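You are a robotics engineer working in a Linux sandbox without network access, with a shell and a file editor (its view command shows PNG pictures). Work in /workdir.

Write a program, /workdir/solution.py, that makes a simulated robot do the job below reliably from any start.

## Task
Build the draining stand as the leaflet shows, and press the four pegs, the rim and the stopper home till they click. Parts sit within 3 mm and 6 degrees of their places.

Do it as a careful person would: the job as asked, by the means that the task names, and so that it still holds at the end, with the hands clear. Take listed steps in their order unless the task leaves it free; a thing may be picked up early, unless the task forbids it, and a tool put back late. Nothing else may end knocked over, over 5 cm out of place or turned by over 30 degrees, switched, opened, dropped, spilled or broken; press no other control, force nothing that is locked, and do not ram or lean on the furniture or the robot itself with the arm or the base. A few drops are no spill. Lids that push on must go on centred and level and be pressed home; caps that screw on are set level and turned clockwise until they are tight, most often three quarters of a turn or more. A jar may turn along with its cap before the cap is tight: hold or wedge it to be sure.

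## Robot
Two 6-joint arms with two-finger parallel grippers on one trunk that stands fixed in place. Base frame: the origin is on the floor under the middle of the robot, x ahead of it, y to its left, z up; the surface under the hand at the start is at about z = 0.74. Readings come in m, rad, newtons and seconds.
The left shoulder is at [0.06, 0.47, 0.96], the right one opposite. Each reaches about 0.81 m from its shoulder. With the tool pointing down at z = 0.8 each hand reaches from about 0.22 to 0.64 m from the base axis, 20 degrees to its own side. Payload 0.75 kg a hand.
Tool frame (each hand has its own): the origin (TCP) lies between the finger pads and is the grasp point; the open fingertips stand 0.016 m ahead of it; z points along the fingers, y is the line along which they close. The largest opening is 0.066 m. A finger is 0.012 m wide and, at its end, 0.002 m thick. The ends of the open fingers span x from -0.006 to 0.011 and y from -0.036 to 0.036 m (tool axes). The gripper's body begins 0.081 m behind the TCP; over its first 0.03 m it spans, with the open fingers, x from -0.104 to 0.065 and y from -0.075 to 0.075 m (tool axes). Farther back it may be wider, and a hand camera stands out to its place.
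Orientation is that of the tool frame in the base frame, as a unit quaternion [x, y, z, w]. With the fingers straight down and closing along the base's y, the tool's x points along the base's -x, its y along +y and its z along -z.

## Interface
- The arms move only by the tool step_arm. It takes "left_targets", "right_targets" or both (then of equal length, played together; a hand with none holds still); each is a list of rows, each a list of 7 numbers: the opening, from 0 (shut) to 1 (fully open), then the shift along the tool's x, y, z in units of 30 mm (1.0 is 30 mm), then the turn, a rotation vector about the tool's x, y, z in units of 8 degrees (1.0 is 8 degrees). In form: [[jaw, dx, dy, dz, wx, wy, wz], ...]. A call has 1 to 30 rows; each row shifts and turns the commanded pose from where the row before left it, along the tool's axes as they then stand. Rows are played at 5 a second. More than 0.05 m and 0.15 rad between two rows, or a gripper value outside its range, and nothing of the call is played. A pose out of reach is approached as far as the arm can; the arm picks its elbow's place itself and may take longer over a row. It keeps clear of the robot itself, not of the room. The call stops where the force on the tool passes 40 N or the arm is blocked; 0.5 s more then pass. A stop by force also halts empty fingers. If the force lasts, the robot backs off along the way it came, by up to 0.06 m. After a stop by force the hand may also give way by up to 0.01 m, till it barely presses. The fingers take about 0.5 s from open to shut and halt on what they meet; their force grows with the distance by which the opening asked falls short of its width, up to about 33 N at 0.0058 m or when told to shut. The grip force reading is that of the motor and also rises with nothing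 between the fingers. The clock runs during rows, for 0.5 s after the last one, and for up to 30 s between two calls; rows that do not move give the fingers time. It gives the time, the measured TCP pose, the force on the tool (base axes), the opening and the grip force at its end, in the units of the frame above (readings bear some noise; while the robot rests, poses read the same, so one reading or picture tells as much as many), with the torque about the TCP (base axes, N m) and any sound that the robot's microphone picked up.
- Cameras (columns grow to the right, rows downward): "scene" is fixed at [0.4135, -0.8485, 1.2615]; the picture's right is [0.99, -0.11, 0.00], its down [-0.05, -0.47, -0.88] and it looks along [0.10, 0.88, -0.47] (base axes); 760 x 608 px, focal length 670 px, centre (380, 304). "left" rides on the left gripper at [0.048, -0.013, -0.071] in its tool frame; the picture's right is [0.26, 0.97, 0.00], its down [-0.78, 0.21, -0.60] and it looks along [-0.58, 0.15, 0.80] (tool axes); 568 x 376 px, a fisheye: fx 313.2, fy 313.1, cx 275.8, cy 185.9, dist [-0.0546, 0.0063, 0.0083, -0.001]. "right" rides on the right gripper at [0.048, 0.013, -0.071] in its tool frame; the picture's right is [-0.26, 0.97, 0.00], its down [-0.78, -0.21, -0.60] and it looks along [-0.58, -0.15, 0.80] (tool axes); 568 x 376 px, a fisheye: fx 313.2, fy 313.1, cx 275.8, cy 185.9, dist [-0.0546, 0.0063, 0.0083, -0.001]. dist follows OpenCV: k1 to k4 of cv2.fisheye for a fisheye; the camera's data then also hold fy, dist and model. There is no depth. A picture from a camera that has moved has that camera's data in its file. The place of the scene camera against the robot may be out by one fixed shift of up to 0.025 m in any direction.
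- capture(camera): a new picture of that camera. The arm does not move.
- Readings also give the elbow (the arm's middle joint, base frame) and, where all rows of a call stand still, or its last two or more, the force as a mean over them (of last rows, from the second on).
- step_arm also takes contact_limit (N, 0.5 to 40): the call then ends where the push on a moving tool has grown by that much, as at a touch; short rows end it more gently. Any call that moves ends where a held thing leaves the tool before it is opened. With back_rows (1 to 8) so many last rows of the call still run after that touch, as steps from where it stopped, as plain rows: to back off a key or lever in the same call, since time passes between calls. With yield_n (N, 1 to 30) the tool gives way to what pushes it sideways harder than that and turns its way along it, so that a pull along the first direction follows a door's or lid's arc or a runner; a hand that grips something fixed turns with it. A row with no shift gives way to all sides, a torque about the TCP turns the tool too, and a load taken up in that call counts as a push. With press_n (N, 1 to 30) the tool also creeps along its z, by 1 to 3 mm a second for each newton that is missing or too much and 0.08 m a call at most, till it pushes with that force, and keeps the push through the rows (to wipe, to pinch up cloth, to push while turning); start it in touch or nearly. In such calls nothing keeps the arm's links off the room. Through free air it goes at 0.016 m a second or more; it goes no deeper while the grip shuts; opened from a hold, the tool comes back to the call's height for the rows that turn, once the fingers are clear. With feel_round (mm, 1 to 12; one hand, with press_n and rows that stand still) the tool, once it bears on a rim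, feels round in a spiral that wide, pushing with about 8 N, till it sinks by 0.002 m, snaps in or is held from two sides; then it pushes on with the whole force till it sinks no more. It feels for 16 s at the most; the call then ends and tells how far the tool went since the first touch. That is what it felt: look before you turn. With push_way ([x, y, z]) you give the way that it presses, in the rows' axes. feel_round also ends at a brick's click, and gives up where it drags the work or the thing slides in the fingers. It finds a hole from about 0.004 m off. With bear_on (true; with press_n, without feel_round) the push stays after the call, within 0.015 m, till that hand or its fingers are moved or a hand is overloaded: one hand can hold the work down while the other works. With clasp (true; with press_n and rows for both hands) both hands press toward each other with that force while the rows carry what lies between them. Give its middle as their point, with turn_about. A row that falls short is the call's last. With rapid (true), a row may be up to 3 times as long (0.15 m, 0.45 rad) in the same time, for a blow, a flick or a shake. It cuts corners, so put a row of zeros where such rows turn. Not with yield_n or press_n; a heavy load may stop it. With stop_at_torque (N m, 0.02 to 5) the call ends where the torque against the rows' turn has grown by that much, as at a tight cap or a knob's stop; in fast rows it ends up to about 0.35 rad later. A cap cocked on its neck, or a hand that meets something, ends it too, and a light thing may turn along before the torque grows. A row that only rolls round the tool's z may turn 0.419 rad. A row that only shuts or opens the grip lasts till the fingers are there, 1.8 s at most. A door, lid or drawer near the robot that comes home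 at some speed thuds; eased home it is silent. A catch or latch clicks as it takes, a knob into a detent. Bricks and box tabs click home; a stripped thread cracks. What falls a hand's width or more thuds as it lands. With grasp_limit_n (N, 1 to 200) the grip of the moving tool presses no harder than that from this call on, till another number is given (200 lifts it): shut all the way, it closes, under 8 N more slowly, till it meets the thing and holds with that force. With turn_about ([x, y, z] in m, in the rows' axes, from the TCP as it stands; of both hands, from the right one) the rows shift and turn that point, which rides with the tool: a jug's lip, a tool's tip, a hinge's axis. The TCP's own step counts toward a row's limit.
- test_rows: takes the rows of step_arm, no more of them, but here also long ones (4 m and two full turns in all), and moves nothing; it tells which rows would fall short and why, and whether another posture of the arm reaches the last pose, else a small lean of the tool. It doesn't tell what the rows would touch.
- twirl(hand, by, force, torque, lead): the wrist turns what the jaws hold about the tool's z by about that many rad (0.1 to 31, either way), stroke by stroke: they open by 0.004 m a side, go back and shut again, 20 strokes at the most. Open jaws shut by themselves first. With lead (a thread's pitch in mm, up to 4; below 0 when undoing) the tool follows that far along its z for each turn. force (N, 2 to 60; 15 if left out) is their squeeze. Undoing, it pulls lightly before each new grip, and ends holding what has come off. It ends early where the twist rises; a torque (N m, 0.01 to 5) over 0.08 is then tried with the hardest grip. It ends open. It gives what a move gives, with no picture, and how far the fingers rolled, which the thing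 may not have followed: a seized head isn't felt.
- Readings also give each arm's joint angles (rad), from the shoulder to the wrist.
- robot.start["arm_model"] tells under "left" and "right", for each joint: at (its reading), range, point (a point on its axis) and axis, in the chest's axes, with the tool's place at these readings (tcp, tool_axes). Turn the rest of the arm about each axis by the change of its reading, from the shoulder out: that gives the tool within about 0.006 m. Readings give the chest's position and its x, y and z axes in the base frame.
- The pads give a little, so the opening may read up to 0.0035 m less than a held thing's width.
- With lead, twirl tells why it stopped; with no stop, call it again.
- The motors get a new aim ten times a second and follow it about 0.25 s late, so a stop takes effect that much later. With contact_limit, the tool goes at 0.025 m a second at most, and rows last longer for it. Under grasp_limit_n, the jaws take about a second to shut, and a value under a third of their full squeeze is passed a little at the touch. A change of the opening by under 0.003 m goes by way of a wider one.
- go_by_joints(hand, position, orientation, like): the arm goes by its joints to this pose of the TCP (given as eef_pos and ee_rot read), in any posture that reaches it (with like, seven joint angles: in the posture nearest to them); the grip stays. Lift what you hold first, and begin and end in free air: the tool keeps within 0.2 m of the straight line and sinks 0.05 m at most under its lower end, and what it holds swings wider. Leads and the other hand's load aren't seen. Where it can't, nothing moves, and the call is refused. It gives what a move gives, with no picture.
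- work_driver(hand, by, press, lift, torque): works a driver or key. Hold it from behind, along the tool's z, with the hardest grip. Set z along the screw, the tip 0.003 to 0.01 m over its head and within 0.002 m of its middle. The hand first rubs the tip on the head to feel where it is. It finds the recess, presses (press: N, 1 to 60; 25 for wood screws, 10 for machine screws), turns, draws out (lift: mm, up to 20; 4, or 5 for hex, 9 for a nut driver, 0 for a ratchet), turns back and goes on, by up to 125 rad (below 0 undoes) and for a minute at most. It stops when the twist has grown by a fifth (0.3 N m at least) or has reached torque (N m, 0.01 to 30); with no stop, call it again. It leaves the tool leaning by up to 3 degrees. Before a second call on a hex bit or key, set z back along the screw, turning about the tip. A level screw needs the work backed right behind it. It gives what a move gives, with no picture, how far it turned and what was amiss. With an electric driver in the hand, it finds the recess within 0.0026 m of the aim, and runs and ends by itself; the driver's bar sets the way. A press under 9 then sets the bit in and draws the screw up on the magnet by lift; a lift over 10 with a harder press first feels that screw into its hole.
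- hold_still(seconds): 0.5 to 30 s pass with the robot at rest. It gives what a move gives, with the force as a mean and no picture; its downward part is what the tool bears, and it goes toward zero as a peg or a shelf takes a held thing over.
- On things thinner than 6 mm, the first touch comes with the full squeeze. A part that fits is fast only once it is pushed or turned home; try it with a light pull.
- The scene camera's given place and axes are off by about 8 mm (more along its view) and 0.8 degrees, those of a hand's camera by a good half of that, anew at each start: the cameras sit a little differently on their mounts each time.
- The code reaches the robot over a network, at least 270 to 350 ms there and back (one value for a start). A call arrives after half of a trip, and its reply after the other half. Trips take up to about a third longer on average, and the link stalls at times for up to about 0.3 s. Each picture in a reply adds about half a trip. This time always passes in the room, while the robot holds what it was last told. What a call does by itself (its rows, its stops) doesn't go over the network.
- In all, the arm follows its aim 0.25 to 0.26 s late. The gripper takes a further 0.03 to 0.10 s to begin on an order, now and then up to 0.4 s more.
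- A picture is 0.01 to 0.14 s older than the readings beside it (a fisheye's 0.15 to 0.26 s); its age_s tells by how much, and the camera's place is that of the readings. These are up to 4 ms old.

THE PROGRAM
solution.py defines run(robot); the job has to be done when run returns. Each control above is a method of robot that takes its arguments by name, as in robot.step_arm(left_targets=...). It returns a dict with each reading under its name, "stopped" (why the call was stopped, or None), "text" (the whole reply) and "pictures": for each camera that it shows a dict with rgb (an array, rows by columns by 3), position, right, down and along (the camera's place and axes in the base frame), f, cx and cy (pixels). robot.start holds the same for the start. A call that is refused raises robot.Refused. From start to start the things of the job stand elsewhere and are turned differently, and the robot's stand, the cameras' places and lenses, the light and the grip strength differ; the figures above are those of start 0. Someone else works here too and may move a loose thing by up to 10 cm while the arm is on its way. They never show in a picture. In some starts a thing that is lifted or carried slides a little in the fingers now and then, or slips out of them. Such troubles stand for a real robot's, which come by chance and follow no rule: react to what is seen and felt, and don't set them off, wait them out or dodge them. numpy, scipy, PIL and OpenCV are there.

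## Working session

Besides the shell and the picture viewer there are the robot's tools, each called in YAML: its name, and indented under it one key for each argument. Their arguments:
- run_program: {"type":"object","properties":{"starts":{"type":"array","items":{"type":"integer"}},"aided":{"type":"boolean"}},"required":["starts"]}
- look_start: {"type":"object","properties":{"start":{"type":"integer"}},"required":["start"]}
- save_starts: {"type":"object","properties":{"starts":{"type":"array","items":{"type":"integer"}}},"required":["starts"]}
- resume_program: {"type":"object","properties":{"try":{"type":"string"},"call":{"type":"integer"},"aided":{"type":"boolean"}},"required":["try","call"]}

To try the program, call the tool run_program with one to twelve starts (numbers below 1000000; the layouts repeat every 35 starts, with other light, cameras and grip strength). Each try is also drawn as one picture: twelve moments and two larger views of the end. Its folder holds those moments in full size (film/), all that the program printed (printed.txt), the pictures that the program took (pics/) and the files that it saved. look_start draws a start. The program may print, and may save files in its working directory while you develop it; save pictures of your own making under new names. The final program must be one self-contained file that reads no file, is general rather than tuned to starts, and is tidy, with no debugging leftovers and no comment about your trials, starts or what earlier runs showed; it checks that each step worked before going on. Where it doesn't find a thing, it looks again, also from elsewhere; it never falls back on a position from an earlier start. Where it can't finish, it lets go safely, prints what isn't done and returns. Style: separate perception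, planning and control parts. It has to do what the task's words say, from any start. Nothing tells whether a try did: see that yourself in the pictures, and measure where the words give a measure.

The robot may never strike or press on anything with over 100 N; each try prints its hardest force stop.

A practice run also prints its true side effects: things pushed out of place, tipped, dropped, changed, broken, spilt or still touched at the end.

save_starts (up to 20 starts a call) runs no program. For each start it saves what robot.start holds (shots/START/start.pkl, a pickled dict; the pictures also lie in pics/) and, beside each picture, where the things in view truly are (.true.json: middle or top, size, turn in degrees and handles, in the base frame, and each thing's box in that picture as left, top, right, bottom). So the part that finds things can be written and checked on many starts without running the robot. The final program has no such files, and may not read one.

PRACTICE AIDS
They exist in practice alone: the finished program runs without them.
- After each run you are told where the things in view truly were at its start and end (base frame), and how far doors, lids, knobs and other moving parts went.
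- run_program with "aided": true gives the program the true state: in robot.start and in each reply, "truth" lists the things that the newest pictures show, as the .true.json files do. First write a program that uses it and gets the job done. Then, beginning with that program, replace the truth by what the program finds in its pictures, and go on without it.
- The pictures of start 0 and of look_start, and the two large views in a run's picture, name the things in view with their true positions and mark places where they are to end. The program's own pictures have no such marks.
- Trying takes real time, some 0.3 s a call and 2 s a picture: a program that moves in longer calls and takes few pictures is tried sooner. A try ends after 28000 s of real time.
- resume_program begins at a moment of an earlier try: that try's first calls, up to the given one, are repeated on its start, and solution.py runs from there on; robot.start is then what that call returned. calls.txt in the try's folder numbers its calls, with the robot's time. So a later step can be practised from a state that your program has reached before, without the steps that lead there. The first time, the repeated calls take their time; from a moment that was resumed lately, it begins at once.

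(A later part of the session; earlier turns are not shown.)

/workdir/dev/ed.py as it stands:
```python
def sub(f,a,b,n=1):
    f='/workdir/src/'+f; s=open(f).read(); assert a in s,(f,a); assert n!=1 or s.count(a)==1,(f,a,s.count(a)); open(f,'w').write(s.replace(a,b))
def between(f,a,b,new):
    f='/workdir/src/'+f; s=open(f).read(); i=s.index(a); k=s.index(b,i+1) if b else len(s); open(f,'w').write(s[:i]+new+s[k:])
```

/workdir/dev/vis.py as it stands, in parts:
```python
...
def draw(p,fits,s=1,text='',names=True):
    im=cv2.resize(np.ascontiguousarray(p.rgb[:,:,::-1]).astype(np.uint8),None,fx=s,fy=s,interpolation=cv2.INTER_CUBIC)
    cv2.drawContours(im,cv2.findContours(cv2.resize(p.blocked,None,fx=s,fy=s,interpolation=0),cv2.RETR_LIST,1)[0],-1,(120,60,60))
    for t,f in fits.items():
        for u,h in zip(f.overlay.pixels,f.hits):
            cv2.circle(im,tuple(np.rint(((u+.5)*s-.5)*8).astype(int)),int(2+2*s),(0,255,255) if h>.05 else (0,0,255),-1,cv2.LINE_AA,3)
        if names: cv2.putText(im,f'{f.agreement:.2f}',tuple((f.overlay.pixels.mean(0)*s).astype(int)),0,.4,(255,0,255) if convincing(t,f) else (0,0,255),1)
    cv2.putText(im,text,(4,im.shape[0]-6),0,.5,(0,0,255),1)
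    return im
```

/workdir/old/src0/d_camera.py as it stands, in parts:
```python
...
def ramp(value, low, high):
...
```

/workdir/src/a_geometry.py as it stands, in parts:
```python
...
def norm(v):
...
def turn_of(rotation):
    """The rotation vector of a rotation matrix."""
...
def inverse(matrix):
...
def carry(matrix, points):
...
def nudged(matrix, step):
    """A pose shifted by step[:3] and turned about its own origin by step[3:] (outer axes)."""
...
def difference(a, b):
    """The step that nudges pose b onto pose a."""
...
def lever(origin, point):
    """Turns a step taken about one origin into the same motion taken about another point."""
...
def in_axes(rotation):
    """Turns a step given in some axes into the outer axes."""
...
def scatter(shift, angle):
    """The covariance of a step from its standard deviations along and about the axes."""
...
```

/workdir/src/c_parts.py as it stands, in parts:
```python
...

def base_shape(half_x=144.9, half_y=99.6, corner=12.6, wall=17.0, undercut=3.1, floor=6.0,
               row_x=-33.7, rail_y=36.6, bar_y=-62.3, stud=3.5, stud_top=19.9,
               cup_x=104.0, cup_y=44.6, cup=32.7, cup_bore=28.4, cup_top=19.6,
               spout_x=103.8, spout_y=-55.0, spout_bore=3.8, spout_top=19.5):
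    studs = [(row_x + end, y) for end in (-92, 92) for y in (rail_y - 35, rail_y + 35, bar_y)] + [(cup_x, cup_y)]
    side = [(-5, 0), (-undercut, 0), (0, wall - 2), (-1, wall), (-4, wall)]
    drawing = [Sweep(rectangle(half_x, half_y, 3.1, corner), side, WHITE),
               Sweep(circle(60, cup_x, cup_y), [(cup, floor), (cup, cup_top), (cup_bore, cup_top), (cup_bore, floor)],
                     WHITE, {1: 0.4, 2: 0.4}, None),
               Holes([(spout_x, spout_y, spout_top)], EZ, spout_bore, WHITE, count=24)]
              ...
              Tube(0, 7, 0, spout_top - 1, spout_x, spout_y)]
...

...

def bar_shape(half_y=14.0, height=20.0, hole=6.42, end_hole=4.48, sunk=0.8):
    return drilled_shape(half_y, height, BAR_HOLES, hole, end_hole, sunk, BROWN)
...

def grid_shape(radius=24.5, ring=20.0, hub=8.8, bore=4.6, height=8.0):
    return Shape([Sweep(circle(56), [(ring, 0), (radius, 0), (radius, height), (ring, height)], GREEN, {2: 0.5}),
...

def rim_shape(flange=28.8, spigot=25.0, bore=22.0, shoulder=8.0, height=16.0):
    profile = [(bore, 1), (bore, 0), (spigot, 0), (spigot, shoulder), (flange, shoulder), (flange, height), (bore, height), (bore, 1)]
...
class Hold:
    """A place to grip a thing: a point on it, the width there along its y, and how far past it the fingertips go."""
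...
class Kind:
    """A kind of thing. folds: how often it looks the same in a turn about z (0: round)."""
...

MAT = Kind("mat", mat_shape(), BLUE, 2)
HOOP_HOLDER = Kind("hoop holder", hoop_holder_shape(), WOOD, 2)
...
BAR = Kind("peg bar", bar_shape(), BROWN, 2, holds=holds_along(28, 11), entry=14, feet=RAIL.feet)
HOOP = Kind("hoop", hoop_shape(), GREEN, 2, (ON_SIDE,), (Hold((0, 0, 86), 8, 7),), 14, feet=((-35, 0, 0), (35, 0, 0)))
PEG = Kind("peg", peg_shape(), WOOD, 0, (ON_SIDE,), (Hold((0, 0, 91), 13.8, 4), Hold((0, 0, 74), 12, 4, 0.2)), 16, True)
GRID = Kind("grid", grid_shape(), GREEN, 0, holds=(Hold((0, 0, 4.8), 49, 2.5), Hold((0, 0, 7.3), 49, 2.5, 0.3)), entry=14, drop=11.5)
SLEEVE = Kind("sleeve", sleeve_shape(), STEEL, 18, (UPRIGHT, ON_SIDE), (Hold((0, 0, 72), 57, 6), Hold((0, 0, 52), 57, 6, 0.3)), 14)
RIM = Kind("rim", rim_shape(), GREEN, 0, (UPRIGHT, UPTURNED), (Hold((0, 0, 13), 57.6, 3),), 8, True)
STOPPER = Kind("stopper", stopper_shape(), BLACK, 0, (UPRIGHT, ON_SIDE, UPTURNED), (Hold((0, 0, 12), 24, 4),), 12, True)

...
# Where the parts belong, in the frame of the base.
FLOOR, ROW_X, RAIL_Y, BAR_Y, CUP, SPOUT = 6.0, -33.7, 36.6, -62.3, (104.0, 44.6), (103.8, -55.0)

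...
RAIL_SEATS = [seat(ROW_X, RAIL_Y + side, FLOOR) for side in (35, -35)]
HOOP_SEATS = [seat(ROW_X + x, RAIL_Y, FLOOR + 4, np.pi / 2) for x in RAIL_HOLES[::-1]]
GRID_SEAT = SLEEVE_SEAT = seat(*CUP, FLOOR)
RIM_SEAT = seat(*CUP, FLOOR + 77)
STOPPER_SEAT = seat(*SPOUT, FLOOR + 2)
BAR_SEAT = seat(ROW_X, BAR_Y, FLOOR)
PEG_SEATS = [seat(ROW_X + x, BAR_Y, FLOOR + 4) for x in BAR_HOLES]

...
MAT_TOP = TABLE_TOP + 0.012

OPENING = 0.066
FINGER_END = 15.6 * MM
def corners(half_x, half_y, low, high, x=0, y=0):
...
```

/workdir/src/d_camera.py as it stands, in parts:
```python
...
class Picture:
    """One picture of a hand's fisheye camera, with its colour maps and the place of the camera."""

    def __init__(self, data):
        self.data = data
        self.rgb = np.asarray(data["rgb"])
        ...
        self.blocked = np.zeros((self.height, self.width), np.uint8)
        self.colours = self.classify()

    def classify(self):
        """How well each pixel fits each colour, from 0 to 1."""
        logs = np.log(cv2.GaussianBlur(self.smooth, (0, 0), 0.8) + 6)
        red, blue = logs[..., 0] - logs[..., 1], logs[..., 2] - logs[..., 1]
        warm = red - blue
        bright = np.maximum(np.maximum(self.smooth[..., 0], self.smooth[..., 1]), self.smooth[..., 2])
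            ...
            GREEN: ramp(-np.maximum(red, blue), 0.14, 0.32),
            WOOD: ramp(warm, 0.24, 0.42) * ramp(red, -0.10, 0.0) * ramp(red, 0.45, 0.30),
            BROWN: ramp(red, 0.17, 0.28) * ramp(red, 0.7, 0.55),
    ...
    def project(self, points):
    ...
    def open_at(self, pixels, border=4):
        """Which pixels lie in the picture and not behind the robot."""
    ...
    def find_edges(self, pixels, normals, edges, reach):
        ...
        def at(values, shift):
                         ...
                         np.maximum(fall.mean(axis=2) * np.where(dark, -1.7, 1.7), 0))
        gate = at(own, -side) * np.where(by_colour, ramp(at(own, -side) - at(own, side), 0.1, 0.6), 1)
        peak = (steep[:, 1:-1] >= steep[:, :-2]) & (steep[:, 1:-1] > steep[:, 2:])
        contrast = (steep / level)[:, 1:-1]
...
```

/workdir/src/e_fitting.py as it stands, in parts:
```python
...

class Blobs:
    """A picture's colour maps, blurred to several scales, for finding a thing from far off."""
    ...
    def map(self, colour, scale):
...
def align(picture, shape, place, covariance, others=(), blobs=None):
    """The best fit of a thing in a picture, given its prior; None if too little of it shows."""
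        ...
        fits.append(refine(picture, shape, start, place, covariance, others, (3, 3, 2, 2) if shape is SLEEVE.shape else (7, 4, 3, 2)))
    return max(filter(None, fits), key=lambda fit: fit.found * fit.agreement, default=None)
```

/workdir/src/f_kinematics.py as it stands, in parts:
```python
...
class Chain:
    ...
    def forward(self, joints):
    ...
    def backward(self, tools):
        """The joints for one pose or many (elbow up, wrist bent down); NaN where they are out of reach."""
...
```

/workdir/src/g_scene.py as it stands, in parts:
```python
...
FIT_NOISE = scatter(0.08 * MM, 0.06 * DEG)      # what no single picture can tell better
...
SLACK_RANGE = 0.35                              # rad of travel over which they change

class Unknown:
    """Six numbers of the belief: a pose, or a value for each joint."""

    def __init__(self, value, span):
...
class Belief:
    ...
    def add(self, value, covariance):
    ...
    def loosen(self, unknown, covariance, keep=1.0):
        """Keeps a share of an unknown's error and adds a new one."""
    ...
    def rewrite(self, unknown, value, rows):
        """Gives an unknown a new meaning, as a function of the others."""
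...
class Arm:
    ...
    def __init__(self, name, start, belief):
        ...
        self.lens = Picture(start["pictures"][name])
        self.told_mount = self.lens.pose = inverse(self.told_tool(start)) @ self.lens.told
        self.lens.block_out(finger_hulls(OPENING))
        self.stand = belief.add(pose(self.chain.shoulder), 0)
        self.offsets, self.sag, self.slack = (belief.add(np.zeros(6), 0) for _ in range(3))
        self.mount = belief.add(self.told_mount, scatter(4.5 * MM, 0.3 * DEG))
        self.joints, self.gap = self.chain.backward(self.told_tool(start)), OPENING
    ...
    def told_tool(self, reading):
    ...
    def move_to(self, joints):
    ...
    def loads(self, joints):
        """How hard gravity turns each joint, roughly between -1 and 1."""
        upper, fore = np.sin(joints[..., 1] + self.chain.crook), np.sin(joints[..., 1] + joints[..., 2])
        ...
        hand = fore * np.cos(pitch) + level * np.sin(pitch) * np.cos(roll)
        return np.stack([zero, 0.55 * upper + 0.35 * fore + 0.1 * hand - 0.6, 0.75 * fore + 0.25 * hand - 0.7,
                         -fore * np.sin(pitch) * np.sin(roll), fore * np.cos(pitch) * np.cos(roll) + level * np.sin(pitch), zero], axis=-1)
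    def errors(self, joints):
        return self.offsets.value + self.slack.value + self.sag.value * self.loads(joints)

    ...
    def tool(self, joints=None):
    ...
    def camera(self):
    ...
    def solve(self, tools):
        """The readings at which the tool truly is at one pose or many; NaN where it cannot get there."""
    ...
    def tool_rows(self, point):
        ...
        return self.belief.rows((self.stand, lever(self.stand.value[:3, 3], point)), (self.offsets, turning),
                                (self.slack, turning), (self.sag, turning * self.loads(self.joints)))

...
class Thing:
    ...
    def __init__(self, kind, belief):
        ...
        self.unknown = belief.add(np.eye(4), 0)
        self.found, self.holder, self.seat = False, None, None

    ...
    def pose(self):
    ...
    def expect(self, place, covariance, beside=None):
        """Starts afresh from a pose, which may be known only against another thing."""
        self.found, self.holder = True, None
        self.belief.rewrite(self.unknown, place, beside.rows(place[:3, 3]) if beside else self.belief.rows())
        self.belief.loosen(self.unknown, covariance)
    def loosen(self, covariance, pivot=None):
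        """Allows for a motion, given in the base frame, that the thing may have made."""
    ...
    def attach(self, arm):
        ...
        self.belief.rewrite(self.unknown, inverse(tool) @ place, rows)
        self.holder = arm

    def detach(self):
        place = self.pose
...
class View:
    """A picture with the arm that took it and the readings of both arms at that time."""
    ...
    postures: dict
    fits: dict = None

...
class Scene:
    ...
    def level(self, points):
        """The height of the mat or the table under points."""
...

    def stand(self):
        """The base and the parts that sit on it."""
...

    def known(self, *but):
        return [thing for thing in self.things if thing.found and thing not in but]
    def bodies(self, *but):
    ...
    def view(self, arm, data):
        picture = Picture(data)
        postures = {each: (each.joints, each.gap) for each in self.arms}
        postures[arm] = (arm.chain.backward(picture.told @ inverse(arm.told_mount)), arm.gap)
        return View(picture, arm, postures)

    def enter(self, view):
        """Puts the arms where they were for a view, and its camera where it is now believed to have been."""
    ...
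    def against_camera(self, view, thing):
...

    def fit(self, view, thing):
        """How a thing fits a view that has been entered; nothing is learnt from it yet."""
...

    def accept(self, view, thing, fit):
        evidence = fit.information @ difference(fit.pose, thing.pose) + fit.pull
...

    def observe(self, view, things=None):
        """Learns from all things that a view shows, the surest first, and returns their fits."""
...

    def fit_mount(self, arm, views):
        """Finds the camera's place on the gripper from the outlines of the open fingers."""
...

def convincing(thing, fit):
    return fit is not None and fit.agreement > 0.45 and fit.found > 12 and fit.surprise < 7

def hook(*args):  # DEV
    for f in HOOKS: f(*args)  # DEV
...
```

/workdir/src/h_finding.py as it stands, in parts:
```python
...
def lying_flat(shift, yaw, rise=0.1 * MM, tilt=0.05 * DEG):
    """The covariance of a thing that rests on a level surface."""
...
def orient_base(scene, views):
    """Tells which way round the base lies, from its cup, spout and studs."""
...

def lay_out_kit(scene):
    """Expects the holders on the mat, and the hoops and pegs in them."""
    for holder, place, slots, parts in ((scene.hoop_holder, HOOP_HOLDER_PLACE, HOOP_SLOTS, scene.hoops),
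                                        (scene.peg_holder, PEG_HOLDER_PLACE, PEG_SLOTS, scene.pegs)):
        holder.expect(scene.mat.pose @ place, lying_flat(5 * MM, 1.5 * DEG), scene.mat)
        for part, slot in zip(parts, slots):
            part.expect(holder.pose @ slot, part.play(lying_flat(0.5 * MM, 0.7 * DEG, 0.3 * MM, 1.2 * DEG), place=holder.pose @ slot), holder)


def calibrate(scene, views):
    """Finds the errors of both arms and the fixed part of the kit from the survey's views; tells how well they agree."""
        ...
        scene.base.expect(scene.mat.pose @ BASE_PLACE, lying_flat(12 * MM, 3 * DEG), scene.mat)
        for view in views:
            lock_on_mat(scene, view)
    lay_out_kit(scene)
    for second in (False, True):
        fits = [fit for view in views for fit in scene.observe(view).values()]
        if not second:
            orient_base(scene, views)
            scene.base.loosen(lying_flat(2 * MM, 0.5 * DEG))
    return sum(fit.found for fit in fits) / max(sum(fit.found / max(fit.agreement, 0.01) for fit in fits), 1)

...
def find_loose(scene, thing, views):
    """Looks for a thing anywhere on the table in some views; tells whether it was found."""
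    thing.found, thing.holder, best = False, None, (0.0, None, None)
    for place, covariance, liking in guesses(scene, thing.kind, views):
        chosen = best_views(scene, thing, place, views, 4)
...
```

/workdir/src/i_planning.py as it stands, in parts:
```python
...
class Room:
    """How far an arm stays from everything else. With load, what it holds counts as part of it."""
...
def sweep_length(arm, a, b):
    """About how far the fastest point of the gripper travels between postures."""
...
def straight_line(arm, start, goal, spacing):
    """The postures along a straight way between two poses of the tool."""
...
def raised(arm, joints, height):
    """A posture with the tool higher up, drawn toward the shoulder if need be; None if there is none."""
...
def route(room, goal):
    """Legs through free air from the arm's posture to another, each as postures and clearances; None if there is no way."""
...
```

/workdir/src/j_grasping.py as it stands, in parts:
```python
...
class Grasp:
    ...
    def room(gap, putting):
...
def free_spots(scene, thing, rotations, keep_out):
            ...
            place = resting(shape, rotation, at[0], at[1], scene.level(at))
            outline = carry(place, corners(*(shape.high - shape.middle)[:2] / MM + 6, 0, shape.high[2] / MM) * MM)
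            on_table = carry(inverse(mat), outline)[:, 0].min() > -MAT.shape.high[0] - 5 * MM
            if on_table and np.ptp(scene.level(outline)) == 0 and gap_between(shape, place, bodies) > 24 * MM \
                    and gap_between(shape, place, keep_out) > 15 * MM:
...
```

```bash
cd /workdir/dev; python3 - <<'E'
from ed import *
# shapes and seats
sub('c_parts.py','''half_x=144.9, half_y=99.6, corner=12.6, wall=17.0, undercut=3.1, floor=6.0,
               row_x=-33.7, rail_y=36.6, bar_y=-62.3, stud=3.5, stud_top=19.9,
               cup_x=104.0, cup_y=44.6, cup=32.7, cup_bore=28.4, cup_top=19.6,
               spout_x=103.8, spout_y=-55.0, spout_bore=3.8, spout_top=19.5):''','''half_x=145.0, half_y=100.0, corner=13.0, wall=17.0, undercut=3.1, floor=6.5,
               row_x=-33.9, rail_y=36.7, bar_y=-62.0, stud=3.7, stud_top=19.6,
               cup_x=103.9, cup_y=44.8, cup=32.6, cup_bore=28.6, cup_top=19.4,
               spout_x=103.8, spout_y=-54.7, spout_bore=4.0, spout_top=19.3):''')
sub('c_parts.py','hole=6.42, end_hole=4.48, sunk=0.8','hole=6.32, end_hole=4.35, sunk=0.7')
sub('c_parts.py','shoulder=8.0, height=16.0','shoulder=7.3, height=15.4')
sub('c_parts.py','ring=20.0, hub=8.8, bore=4.6, height=8.0','ring=20.0, hub=8.8, bore=4.5, height=7.8')
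sub('c_parts.py','''FLOOR, ROW_X, RAIL_Y, BAR_Y, CUP, SPOUT = 6.0, -33.7, 36.6, -62.3, (104.0, 44.6), (103.8, -55.0)''','''FLOOR, ROW_X, RAIL_Y, BAR_Y, CUP, SPOUT = 6.8, -34.1, 36.8, -61.8, (103.9, 44.8), (103.8, -54.7)''')
sub('c_parts.py','RAIL_Y, FLOOR + 4, np.pi / 2)','RAIL_Y, FLOOR + 0.7, np.pi / 2)')
sub('c_parts.py','FLOOR + 77)','FLOOR + 77.5)')
sub('c_parts.py','(*SPOUT, FLOOR + 2)','(*SPOUT, FLOOR)')
sub('c_parts.py','BAR_Y, FLOOR + 4) for','BAR_Y, FLOOR) for')
sub('c_parts.py','(Hold((0, 0, 86), 8, 7),), 14, feet','HOOP_HOLDS, 17.5, feet')
sub('c_parts.py','''MAT = Kind("mat"''','''HOOP_HOLDS = (Hold((0, 0, 86), 8, 7), *(Hold((x, 0, 50), 8, depth, 1.0, np.pi / 2) for x in (-35, 35) for depth in (2.5, -0.5)))

MAT = Kind("mat"''')
sub('c_parts.py','Hold((0, 0, 74), 12, 4, 0.2)), 16, True)','Hold((0, 0, 74), 12, 4, 0.2), Hold((0, 0, 74), 12, 0.5, 0.6)), 20, True)')
sub('c_parts.py','(Hold((0, 0, 13), 57.6, 3),), 8, True)','(Hold((0, 0, 12), 57.6, 3),), 7.5, True)')
sub('c_parts.py','(Hold((0, 0, 12), 24, 4),), 12, True)','(Hold((0, 0, 12), 24, 4),), 14, True)')
# colours
sub('d_camera.py','''    def __init__(self, data):
        self.data = data''','''    def __init__(self, data, cast=(0, 0)):
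        self.data = data''')
sub('d_camera.py','''        self.colours = self.classify()

    def classify(self):
        """How well each pixel fits each colour, from 0 to 1."""
        logs = np.log(cv2.GaussianBlur(self.smooth, (0, 0), 0.8) + 6)
        red, blue = logs[..., 0] - logs[..., 1], logs[..., 2] - logs[..., 1]
''','''        self.colours = self.classify(cast)

    def tints(self):
        """By how much each pixel is more red and more blue than it is green."""
        logs = np.log(cv2.GaussianBlur(self.smooth, (0, 0), 0.8) + 6)
        return logs[..., ::2] - logs[..., 1:2]

    def classify(self, cast):
        """How well each pixel fits each colour, from 0 to 1, given the camera's colour cast."""
        red, blue = np.moveaxis(self.tints() - np.float32(cast), -1, 0)
''')
sub('d_camera.py','WOOD: ramp(warm, 0.24, 0.42) * ramp(red, -0.10, 0.0) * ramp(red, 0.45, 0.30),','WOOD: ramp(warm, 0.13, 0.29) * ramp(red, -0.10, 0.0) * ramp(red, 0.40, 0.26),')
sub('d_camera.py','''        gate = at(own, -side) * np.where(by_colour, ramp(at(own, -side) - at(own, side), 0.1, 0.6), 1)
''','''        parting = np.maximum(ramp(at(own, -side) - at(own, side), 0.1, 0.6), 0.4 * ramp(steep / level, 0.2, 0.4))
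        gate = at(own, -side) * np.where(by_colour, parting, 1)
''')
sub('h_finding.py','''def calibrate(scene, views):''','''def balance(scene, arm, views):
    """Finds a camera's colour cast from the tints of the mat, the base and the holders."""
    swatches = ((scene.mat, (-0.225, 0.21), range(-140, 141, 40), range(-380, 381, 40), 0),
                (scene.base, (0, 0), (-100, -50, 0, 50), (-40, -20, 35), FLOOR),
                (scene.peg_holder, (0.09, -0.215), (-17, 17), (-45, 0, 45), 22),
                (scene.hoop_holder, (0.11, -0.28), (-44, 44), (-72, -36, 0, 36, 72), 22))
    casts = [[] for _ in swatches]
    for view in views:
        scene.enter(view)
        tints = view.picture.tints()
        for found, (thing, tint, xs, ys, z) in zip(casts, swatches):
            pixels = view.picture.project(carry(thing.pose, np.array(list(itertools.product(xs, ys, [z]))) * MM))
            column, row = np.rint(pixels[view.picture.open_at(pixels)]).astype(int).T
            found += list(tints[row, column] - tint)
    arm.cast = np.mean([np.median(found, axis=0) for found in casts if len(found) > 10] or [(0, 0)], axis=0).clip(-0.1, 0.1)
    for view in views:
        view.picture.colours = view.picture.classify(arm.cast)


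def calibrate(scene, views):''')
sub('h_finding.py','''    lay_out_kit(scene)
    for second''','''    lay_out_kit(scene)
    for arm in scene.arms:
        balance(scene, arm, [view for view in views if view.arm is arm])
    for second''')
sub('g_scene.py','''        self.told_mount = self.lens.pose = inverse(self.told_tool(start)) @ self.lens.told
''','''        self.lens.pose, self.cast = inverse(self.told_tool(start)) @ self.lens.told, np.zeros(2)
''')
sub('g_scene.py','belief.add(self.told_mount, ','belief.add(self.lens.pose, ')
sub('g_scene.py','''        picture = Picture(data)
        postures = {each: (each.joints, each.gap) for each in self.arms}
        postures[arm] = (arm.chain.backward(picture.told @ inverse(arm.told_mount)), arm.gap)
        return View(picture, arm, postures)''','''        return View(Picture(data, arm.cast), arm, {each: (each.joints, each.gap) for each in self.arms}, {})''')
sub('g_scene.py','    fits: dict = None','    fits: dict')
sub('g_scene.py','''        """How hard gravity turns each joint, roughly between -1 and 1."""''','''        """How hard gravity turns each joint, between -1 and 1."""''')
sub('g_scene.py','0.1 * hand - 0.6, 0.75 * fore + 0.25 * hand - 0.7,','0.1 * hand, 0.75 * fore + 0.25 * hand,')
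sub('g_scene.py','self.sag.value * self.loads(joints)','self.sag.value * (self.loads(joints) - USUAL_LOADS)')
sub('g_scene.py','turning * self.loads(self.joints))','turning * (self.loads(self.joints) - USUAL_LOADS))')
sub('g_scene.py','''

class Unknown:''','''USUAL_LOADS = np.array([0, 0.6, 0.7, 0, 0, 0])


class Unknown:''')
between('g_scene.py','    def fit(self, view, thing):','    def accept(','''    def fit(self, view, thing, doubt=0):
        """How a thing fits a view that has been entered; nothing is learnt from it yet."""
        view.picture.pose = view.arm.camera()
        covariance = self.belief.spread(self.against_camera(view, thing)) + FIT_NOISE + doubt
        return align(view.picture, thing.shape, thing.pose, covariance, self.bodies(thing), view.blobs)

''')
between('g_scene.py','    def observe(self, view','    def fit_mount(','''    def observe(self, view, *but):
        """Learns from all things that a view shows, the surest first."""
        self.enter(view)
        for thing in self.known(*but):
            fit = view.fits[thing] = self.fit(view, thing)
            if convincing(fit):
                self.accept(view, thing, fit)

    def track(self, view, thing, doubts):
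        """Learns from a thing that may have moved by one of ever wider doubts; tells whether it has."""
        best, chosen = self.fit(view, thing), None
        for doubt in doubts:
            if merit(best) < 12 or best.agreement < 0.9:
                fit = self.fit(view, thing, doubt)
                if convincing(fit) and merit(fit) > (1.2 * merit(best) + 2) * convincing(best):
                    best, chosen = fit, doubt
        if chosen is not None:
            self.shake(self.riders(thing), chosen)
        if convincing(best):
            self.accept(view, thing, best)
        view.fits[thing] = best
        return chosen is not None

''')
between('g_scene.py','def convincing(','def hook(','''def convincing(fit):
    return fit is not None and fit.agreement > 0.45 and fit.found > 12 and fit.surprise < 7


''')
sub('e_fitting.py','''class Blobs:''','''def merit(fit):
    return fit.found * fit.agreement if fit else 0.0


class Blobs:''')
sub('e_fitting.py',"max(filter(None, fits), key=lambda fit: fit.found * fit.agreement, default=None)","max(fits, key=merit)")
between('g_scene.py','    def stand(self):','    def known(','''    def riders(self, thing):
        """A thing and the parts that sit on it."""
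        return [thing] + [part for part in self.known() if part.rests_on is thing]

    def stand(self):
        return self.riders(self.base)

    def shake(self, things, covariance, motion=np.eye(4)):
        """Moves things together, and allows for a further step of the first one that takes the others along."""
        spread = np.zeros((len(self.belief.covariance), 6))
        for thing in things:
            if thing.holder:
                spread[thing.unknown.span] = in_axes(thing.holder.tool()[:3, :3].T)
            else:
                self.belief.rewrite(thing.unknown, motion @ thing.pose, in_axes(motion[:3, :3]) @ thing.rows(thing.pose[:3, 3]))
                spread[thing.unknown.span] = lever(things[0].pose[:3, 3], thing.pose[:3, 3])
        self.belief.covariance += spread @ covariance @ spread.T

''')
sub('g_scene.py','self.found, self.holder, self.seat = False, None, None','self.found, self.holder, self.rests_on = False, None, None')
sub('g_scene.py','''        self.found, self.holder = True, None
        self.belief.rewrite(self.unknown, place, beside''','''        self.found, self.holder, self.rests_on = True, None, None
        self.belief.rewrite(self.unknown, place, beside''')
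sub('g_scene.py','''        self.holder = arm

''','''        self.holder, self.rests_on = arm, None

    def lose(self):
        """Keeps only the place where the thing last was."""
        self.unknown.value = self.pose
        self.found, self.holder, self.rests_on = False, None, None

''')
sub('h_finding.py','''place=holder.pose @ slot), holder)
''','''place=holder.pose @ slot), holder)
            part.rests_on = holder
''')
between('h_finding.py','    for second in (False, True):','    return sum(fit.found','''    for view in views:
        scene.observe(view)
    orient_base(scene, views)
    scene.base.loosen(lying_flat(2 * MM, 0.5 * DEG))
    for view in views:
        scene.observe(view)
    fits = [fit for view in views for fit in view.fits.values() if fit]
''')
sub('h_finding.py','''    thing.found, thing.holder, best = False, None, (0.0, None, None)
''','''    thing.lose()
    best = (0.0, None, None)
''')
sub('j_grasping.py',"outline = carry(place, corners(*(shape.high - shape.middle)[:2] / MM + 6, 0, shape.high[2] / MM) * MM)","outline = carry(place, corners(*(shape.high - shape.middle)[:2] / MM + 6, 0, shape.high[2] / MM) * MM)\n            around = (outline[:, None] + corners(20, 20, 0, 0) * MM * (scene.level(at) < MAT_TOP)).reshape(-1, 3)")
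sub('j_grasping.py',"np.ptp(scene.level(outline)) == 0","np.ptp(scene.level(around)) == 0")
sub('vis.py' if 0 else 'c_parts.py','OPENING = 0.066','OPENING = 0.066')
s=open('vis.py').read().replace("    for t,f in fits.items():\n","    for t,f in fits.items():\n        if not f: continue\n").replace('convincing(t,f)','convincing(f)'); open('vis.py','w').write(s)
E
cat > /workdir/src/k_control.py <<'E'
from j_grasping import *  # DEV
# ======================================================================================
# Control, part 1: moving a soft arm with friction to where it is truly wanted.
# ======================================================================================

STIFFNESS = np.array([60, 110, 165, 15, 37, 10.0])      # N m per rad
JITTER = scatter(0.35 * MM, 2.5e-3)                     # of the motors' aim
ROW_SHIFT, ROW_TURN = 0.03, 8 * DEG                     # the units of a row
MAX_SHIFT, MAX_TURN, MAX_ROWS = 0.047, 0.14, 30


class Setback(Exception):
    """A step did not go as planned."""


class Trail:
    """A Kalman filter over how far each joint trails its aim, and over the error with which that aim is reckoned here.

    The rows of its terms are friction, more friction under load, sag under load, and what changes from place to place.
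    """

    USUAL = np.array([(2.5, 10, 4.5, 1, 2.3, 1), (0, 16, 2, 0, 0, 0), (0, -34, -4, 0, -5, 0), (0, 0, 0, 0, 0, 0)]) * 1e-3
    SPREAD = np.array([(1.2, 3, 2, 0.7, 1, 0.7), (0, 3, 1, 0, 0, 0), (0, 8, 6, 8, 6, 0), (1, 2, 1.5, 1.2, 1.2, 1.2)]) * 1e-3
    LOCAL, AIM = slice(18, 24), slice(24, 30)

    def __init__(self, arm):
        self.arm, self.terms = arm, self.USUAL.copy()
        self.covariance = np.diag(np.r_[self.SPREAD.ravel() ** 2, np.zeros(6)])
        self.doubt_aim(8 * MM, 12e-3)

    def doubt_aim(self, shift, angle):
        self.covariance[self.AIM], self.covariance[:, self.AIM] = 0, 0
        to_origin = lever(self.arm.tool()[:3, 3], np.zeros(3))
        self.covariance[self.AIM, self.AIM] = to_origin @ scatter(shift, angle) @ to_origin.T

    def factors(self, joints, heading):
        load = self.arm.loads(joints)
        return np.stack(np.broadcast_arrays(heading, heading * np.abs(load), load, 1), axis=-2)

    def lead(self, joints, heading):
        """By how much the aims must lead postures whose joints head one way (1), the other (-1) or nowhere (0)."""
        return np.sum(self.factors(joints, heading) * self.terms, axis=-2)

    def wander(self, travel):
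        keep = np.exp(-travel / SLACK_RANGE)
        self.terms[3] *= keep
        self.covariance[self.LOCAL] *= keep
        self.covariance[:, self.LOCAL] *= keep
        self.covariance[self.LOCAL, self.LOCAL] += np.diag(self.SPREAD[3] ** 2) * (1 - keep ** 2)

    def learn(self, aim, heading):
        """Learns from where the joints came to rest behind an aim; returns the motion that corrects the reckoned aim."""
        joints, chain, moved = self.arm.joints, self.arm.chain, np.abs(heading) > 0.99
        to_joints = np.linalg.inv(chain.jacobian(joints))
        rows = np.hstack([*map(np.diag, self.factors(joints, heading)), to_joints @ lever(np.zeros(3), chain.forward(joints)[:3, 3])])[moved]
        noise = (to_joints @ JITTER @ to_joints.T + 1e-6 * np.eye(6))[moved][:, moved]
        excess, spread = (aim - joints - self.lead(joints, heading))[moved], rows @ self.covariance @ rows.T
        oddness = excess @ np.linalg.solve(spread + noise, excess) / max(len(excess), 1)
        gain = self.covariance @ rows.T @ np.linalg.inv(spread + noise * (1 + (oddness / 3) ** 2))
        change = gain @ excess
        self.covariance -= gain @ rows @ self.covariance
        self.terms += change[:24].reshape(4, 6)
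        if oddness > 5:
            self.covariance[self.AIM, self.AIM] *= 2
        hook('trail', self, oddness, chain.jacobian(joints) @ (aim - joints - self.lead(joints, heading)))  # DEV
        return nudged(np.eye(4), -change[self.AIM])


class Hand:
    """Drives one arm, and keeps track of the aim that the robot holds for it."""

    def __init__(self, robot, scene, arm):
        self.robot, self.scene, self.arm = robot, scene, arm
        self.aim, self.jaw, self.trail = arm.told_tool(robot.start), 1.0, Trail(arm)
        self.reply, self.clicks = robot.start, 0

    def read(self, reply):
        self.reply = reply
        self.clicks += any(line.startswith("heard") and ("snap" in line or "click" in line) for line in reply["text"].splitlines())
        if 'heard' in reply: hook('say', f'   heard {reply["heard"]}')  # DEV
        for arm in self.scene.arms:
            arm.move_to(arm.chain.backward(arm.told_tool(reply)))
            arm.gap = float(reply[arm.name + "_finger_gap"])

    def rows_to(self, aims, jaws):
        rows, last = [], self.aim
        for aim, jaw in zip(aims, jaws):
            step = difference(aim, last)
            count = int(max(norm(step[:3]) / MAX_SHIFT, norm(step[3:]) / MAX_TURN)) + 1
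            for between in [nudged(last, step * k / count) for k in range(1, count + 1)]:
                local = inverse(last) @ between
                rows.append(([float(jaw), *map(float, local[:3, 3] / ROW_SHIFT), *map(float, turn_of(local[:3, :3]) / ROW_TURN)], between))
                last = between
        return rows

    def play(self, aims, jaws):
        """Sends aims, as the robot reckons poses, one to a row."""
        rows = self.rows_to(aims, jaws)
        for first in range(0, len(rows), MAX_ROWS):
            chunk = rows[first:first + MAX_ROWS]
            try:
                self.read(self.robot.step_arm(**{self.arm.name + "_targets": [row for row, _ in chunk]}))
            except self.robot.Refused as refusal:
                raise Setback(f"a move of the {self.arm.name} arm was refused: {refusal}") from None
            self.aim, self.jaw = chunk[-1][1], chunk[-1][0][0]
            if self.reply["stopped"]:
                self.guess_aim()
                raise Setback(f"the {self.arm.name} arm was {self.reply['stopped']}")

    def guess_aim(self):
        """After a stop the aim is only known from the load on the motors."""
        name, chain, joints = self.arm.name, self.arm.chain, self.arm.joints
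        torques = chain.jacobian(joints).T @ np.r_[self.reply[name + "_contact_force"], self.reply[name + "_torque"]]
        self.aim = chain.forward(joints + self.trail.lead(joints, 0) - torques / STIFFNESS)
        self.trail.doubt_aim(5 * MM, 10e-3)

    def follow(self, postures, gap=None, push=None, last_gap=None):
        """Goes through postures, leading each joint by its friction.

        It ends with the motors relaxed or, given a push (N), bearing down with about that.
        """
        chain, trail, start = self.arm.chain, self.trail, self.arm.joints
        trail.wander(norm(postures[-1] - start))
        heading = np.clip(np.diff(np.vstack([start, postures]), axis=0) / 0.6e-3, -1, 1)
        aims = postures + trail.lead(postures, heading)
        if push is None:
            ending = [aims[-1], aims[-1], postures[-1] + trail.lead(postures[-1], heading[-1] * (0.3, 0.3, 0.3, 1, 1, 1))]
        else:
            jacobian = chain.jacobian(postures[-1])
            sinking = np.clip(np.linalg.solve(jacobian, np.r_[-EZ, 0, 0, 0]) / 0.4, -1, 1)
            edge = postures[-1] + trail.lead(postures[-1], sinking)
            ending = [edge - share * push * jacobian[2] / STIFFNESS for share in (0.6, 1, 1)]
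        jaw = self.jaw if gap is None else gap / OPENING
        self.play(chain.forward(np.vstack([aims, ending])), [jaw] * (len(aims) + 1) + [jaw if last_gap is None else last_gap / OPENING] * 2)
        if push is None:
            self.aim = trail.learn(aims[-1], heading[-1]) @ self.aim

    def travel(self, goal, gap=None):
        """Goes through free air to a posture, slowly where there is little room."""
        legs = route(Room(self.scene, self.arm, max(self.arm.gap, gap or 0)), goal)
        if legs is None:
            raise Setback(f"the {self.arm.name} arm has no free way")
        postures = []
        for line, clearance in legs:
            pace = np.clip(1.3 * np.minimum(clearance[:-1], clearance[1:]), 12 * MM, 45 * MM)
            steps = np.maximum(sweep_length(self.arm, line[:-1], line[1:]) / pace, np.abs(np.diff(line, axis=0)).max(axis=1) / 0.13)
            clock = np.r_[0, np.cumsum(steps)]
            ticks = np.linspace(0, clock[-1], int(clock[-1]) + 2)[1:]
            ticks = np.r_[ticks[:-1], clock[-1] - 0.2 * ticks[0], clock[-1]]
            postures.append(np.array([np.interp(ticks, clock, column) for column in line.T]).T)
        if postures:
            self.follow(np.vstack(postures), gap)

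    def glide(self, goal, spacing=12 * MM, **options):
        """Takes the tool straight to a true pose."""
        postures = straight_line(self.arm, self.arm.tool(), goal, spacing)
        if np.isnan(postures).any() or np.abs(np.diff(np.vstack([self.arm.joints, postures]), axis=0)).max() > 0.5:
            raise Setback(f"the {self.arm.name} arm cannot reach along a straight way")
        self.follow(postures, **options)

    def settle(self, goal, tolerance, point=np.zeros(3), tries=3, **options):
        """Glides to a true pose, and corrects until a point that rides on the tool is near enough to its place."""
        for _ in range(tries):
            self.glide(goal, 9 * MM, **options)
            miss = carry(self.arm.tool(), point) - carry(goal, point)
            hook('say', f'   settle {miss.reshape(-1) * 1e3}')  # DEV
            if np.linalg.norm(miss * (1, 1, 0.6), axis=-1).max() < tolerance:
                break
        return miss

    def rise(self, height, **options):
        """Goes straight up, or as nearly so as the arm reaches."""
        goal = raised(self.arm, self.arm.joints, height)
        if goal is None:
            raise Setback(f"the {self.arm.name} arm cannot rise")
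        self.glide(self.arm.tool(goal), 9 * MM, **options)

    def shut(self):
        self.play([self.aim] * 2, [0, 0])

    def open(self, gap):
        """Takes the load off the motors where the hand is, and then opens the fingers."""
        aim = self.arm.chain.forward(self.arm.joints + self.trail.lead(self.arm.joints, 0))
        self.play([aim] * 4, [self.jaw] * 2 + [gap / OPENING] * 2)

    def snap(self):
        """A view from where the hand is."""
        return self.scene.view(self.arm, self.robot.capture(camera=self.arm.name)["pictures"][self.arm.name])
E
cd /workdir/dev; sed -n 14,40p t3.py; python3 t3.py 20 28 2>&1 | tail -30
```

```text
def compare(t,truth):
    c=[x for x in truth if NAME.get(t.kind.name,'?') in x['name']]
    if not c: return f'at {t.middle*1e3} T{angle_between(t.pose[:3,2],EZ)/DEG:.0f}'
    x=min(c,key=lambda x:norm(t.middle-x['centre'])); return f"{np.round((t.middle-x['centre'])*1e3).astype(int)} T{angle_between(t.pose[:3,2],EZ)/DEG:.0f}/{x['tilt']}"
if __name__=='__main__':
  for s in sys.argv[1:]:
    S,V,truth=survey_views(f'009_start{s}' if '_' not in s else s); t0=time.time(); seen={}; sc={}
    HOOKS[:]=[lambda n,*a: seen.__setitem__(a[1],a[2]) if n=='observed' else sc.__setitem__(a[1],a[2]) if n=='found' else None]
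    ag=calibrate(S,V); t1=time.time()
    for t in[S.bar,*S.rails,S.sleeve,S.rim,S.grid,S.stopper]: find_loose(S,t,V)
    t2=time.time()
    for v in V: S.observe(v)
    print(s,f'agree {ag:.2f} time {t1-t0:.0f}+{t2-t1:.0f} yaw {yaw_of(S.base.pose)/DEG:.1f}','base',compare(S.base,truth),'hoop',compare(S.hoops[0],truth),'peg',compare(S.pegs[0],truth))
    print('   ',' | '.join(f'{t.kind.name} {sc[t]:.2f} {compare(t,truth) if t.found else "LOST"}' for t in sc))
    sheet([draw(v.picture,seen[v]) for v in V],f'../v/sv{s}.png',4)
       [  3690937.65, -13202047.87,   5872252.34,    464023.33,    -14273.86,   -303835.88],
       [   299969.6 ,  -1252126.62,    464023.33,     55724.74,     -3810.16,    -31930.1 ],
       [  1089609.66,     22383.33,    -14273.86,     -3810.16,     16275.21,    -50419.53],
       [ -4480091.85,    895713.84,   -303835.88,    -31930.1 ,    -50419.53,    347587.92]]), pull=array([ 94.61, -63.88, 357.78, -39.88, -45.73,   0.4 ]), agreement=np.float64(0.6559539436148253), share=np.float64(0.7857142857142857), found=np.float64(137.09437421549848), surprise=0.35077484927267083, overlay=<e_fitting.Overlay object at 0x7faf457431c0>, hits=array([0.  , 0.  , 0.  , 0.  , 0.  , 0.  , 0.  , 0.  , 0.  , 0.  , 0.  , 0.  , 0.88, 1.  , 1.  , 1.  , 1.  , 1.  , 1.  , 1.  , 1.  , 1.  , 1.  , 1.  , 1.  , 1.  , 1.  , 1.  , 1.  , 1.  , 1.  , 1.  ,
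       1.  , 1.  , 1.  , 1.  , 1.  , 1.  , 1.  , 1.  , 1.  , 1.  , 1.  , 1.  , 1.  , 1.  , 1.  , 1.  , 1.  , 1.  , 1.  , 1.  , 1.  , 0.91, 0.79, 0.67, 0.51, 0.38, 0.28, 0.35, 0.08, 0.26, 0.52, 0.57,
       0.4 , 0.14, 0.04, 0.01, 0.  , 0.  , 0.  , 0.  , 0.  , 0.  , 0.  , 0.  , 0.  , 0.  , 0.  , 0.  , 0.  , 0.  , 0.  , 0.  , 0.  , 0.  , 0.11, 0.1 , 0.  , 0.6 , 0.6 , 0.6 , 0.6 , 0.6 , 0.6 , 0.6 ,
       0.6 , 0.28, 0.  , 0.01, 0.02, 0.  , 0.  , 0.  , 0.  , 0.  , 0.  , 0.  , 0.  , 0.05, 0.  , 0.  , 0.13, 0.33, 0.47, 0.51, 0.65, 0.69, 1.  , 1.  , 1.  , 1.  , 1.  , 1.  , 1.  , 1.  , 1.  , 1.  ,
       1.  , 1.  , 1.  , 1.  , 1.  , 1.  , 1.  , 1.  , 1.  , 1.  , 1.  , 1.  , 1.  , 0.97, 0.88, 0.79, 0.77, 0.69, 0.75, 1.  , 0.99, 0.  , 0.02, 0.  , 0.05, 0.03, 0.26, 0.22, 0.23, 0.74, 0.72, 0.83,
       1.  , 1.  , 0.85, 0.63, 0.61, 0.91, 0.55, 0.28, 0.3 , 0.63, 0.45, 1.  , 1.  , 1.  , 1.  , 1.  , 1.  , 1.  , 1.  , 1.  , 1.  , 1.  , 1.  , 1.  , 1.  , 1.  , 1.  , 1.  , 1.  , 1.  , 1.  , 1.  ,
       1.  , 1.  , 1.  , 1.  , 1.  , 1.  , 1.  , 1.  , 1.  , 1.  , 1.  , 1.  , 1.  , 1.  , 1.  , 1.  , 1.  , 1.  , 1.  , 1.  , 1.  ])), <g_scene.Thing object at 0x7faf45726e70>: Fit(pose=array([[ 0.99,  0.14,  0.  ,  0.44],
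       [-0.14,  0.99,  0.  , -0.15],
       [-0.  , -0.  ,  1.  ,  0.75],
       [ 0.  ,  0.  ,  0.  ,  1.  ]]), information=array([[22252623.07,  5979378.52,  1988313.98,  -498470.29,  1578313.43,   -77840.8 ],
       [ 5979378.52,  6043806.78, -4312293.51,  -528794.56,   519579.91,    -3109.75],
       [ 1988313.98, -4312293.51,  5510925.13,   386916.57,    39829.7 ,   -21109.62],
       [ -498470.29,  -528794.56,   386916.57,    49258.85,   -47185.87,     -306.5 ],
       [ 1578313.43,   519579.91,    39829.7 ,   -47185.87,   121991.83,    -3504.33],
       [  -77840.8 ,    -3109.75,   -21109.62,     -306.5 ,    -3504.33,     1755.14]]), pull=array([  27.91, -330.38,  419.17,   13.11,  -29.  ,   -1.33]), agreement=np.float64(0.7837193928639683), share=np.float64(0.26415495955725843), found=np.float64(48.62978832720924), surprise=0.6967676082120646, overlay=<e_fitting.Overlay object at 0x7faf45743230>, hits=array([0.  , 0.  , 0.  , 0.  , 0.  , 0.  , 0.  , 0.  , 0.  , 1.  , 1.  , 1.  , 1.  , 1.  , 1.  , 1.  , 1.  , 1.  , 1.  , 1.  , 1.  , 1.  , 1.  , 1.  , 1.  , 1.  , 1.  , 1.  , 0.  , 1.  , 1.  , 1.  ,
       1.  , 1.  , 1.  , 1.  , 1.  , 1.  , 1.  , 1.  , 1.  , 0.  , 1.  , 1.  , 0.  , 0.25, 0.25, 0.25, 0.25, 0.25, 0.25, 0.25, 0.25, 0.  , 0.  , 0.  , 0.  , 0.  , 0.  , 0.  , 0.05, 0.08, 0.09, 0.06,
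       0.04, 0.06, 0.1 , 0.12, 0.  , 0.  , 0.  , 0.09, 0.17, 0.25, 0.25, 0.25, 0.25, 0.25, 0.25, 0.25, 0.25, 0.25, 0.25, 0.25, 0.25, 0.25, 0.25, 0.  , 0.48, 0.7 , 0.  , 0.04, 0.  , 0.7 , 0.15, 0.5 ,
       0.7 , 0.59, 0.7 , 0.7 , 0.7 , 0.7 , 0.52, 0.7 , 0.7 , 0.7 ])), <g_scene.Thing object at 0x7faf4be03130>: None, <g_scene.Thing object at 0x7faf4be03020>: None, <g_scene.Thing object at 0x7faf457a1150>: Fit(pose=array([[ 1.  , -0.  , -0.  ,  0.5 ],
       [ 0.  ,  1.  ,  0.  , -0.21],
       [ 0.  , -0.  ,  1.  ,  0.75],
       [ 0.  ,  0.  ,  0.  ,  1.  ]]), information=array([[ 2911261.74,  1212352.53,   -53663.29,   -14083.11,    35830.41,      -10.72],
       [ 1212352.53,  2075931.46, -1821706.83,   -21041.36,    18126.61,       -7.23],
       [  -53663.29, -1821706.83,  2062439.59,    17623.66,    -4269.  ,        3.34],
       [  -14083.11,   -21041.36,    17623.66,      221.14,     -215.24,        0.08],
       [   35830.41,    18126.61,    -4269.  ,     -215.24,      487.57,       -0.15],
       [     -10.72,       -7.23,        3.34,        0.08,       -0.15,        0.  ]]), pull=array([ -36.27, -184.28,  186.57,    1.39,    0.03,    0.  ]), agreement=np.float64(0.5137550971087288), share=np.float64(0.6538461538461539), found=np.float64(17.467673301696777), surprise=0.38408381226978194, overlay=<e_fitting.Overlay object at 0x7faf45263e70>, hits=array([0.  , 0.  , 0.  , 0.  , 0.  , 0.  , 0.  , 0.  , 0.  , 0.  , 0.  , 0.  , 0.  , 1.  , 1.  , 1.  , 1.  , 1.  , 1.  , 1.  , 1.  , 1.  , 1.  , 1.  , 1.  , 1.  , 0.  , 0.  , 0.  , 0.47, 1.  , 1.  ,
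       1.  , 1.  ])), <g_scene.Thing object at 0x7faf457a1250>: None, <g_scene.Thing object at 0x7faf5e546f30>: None})
```

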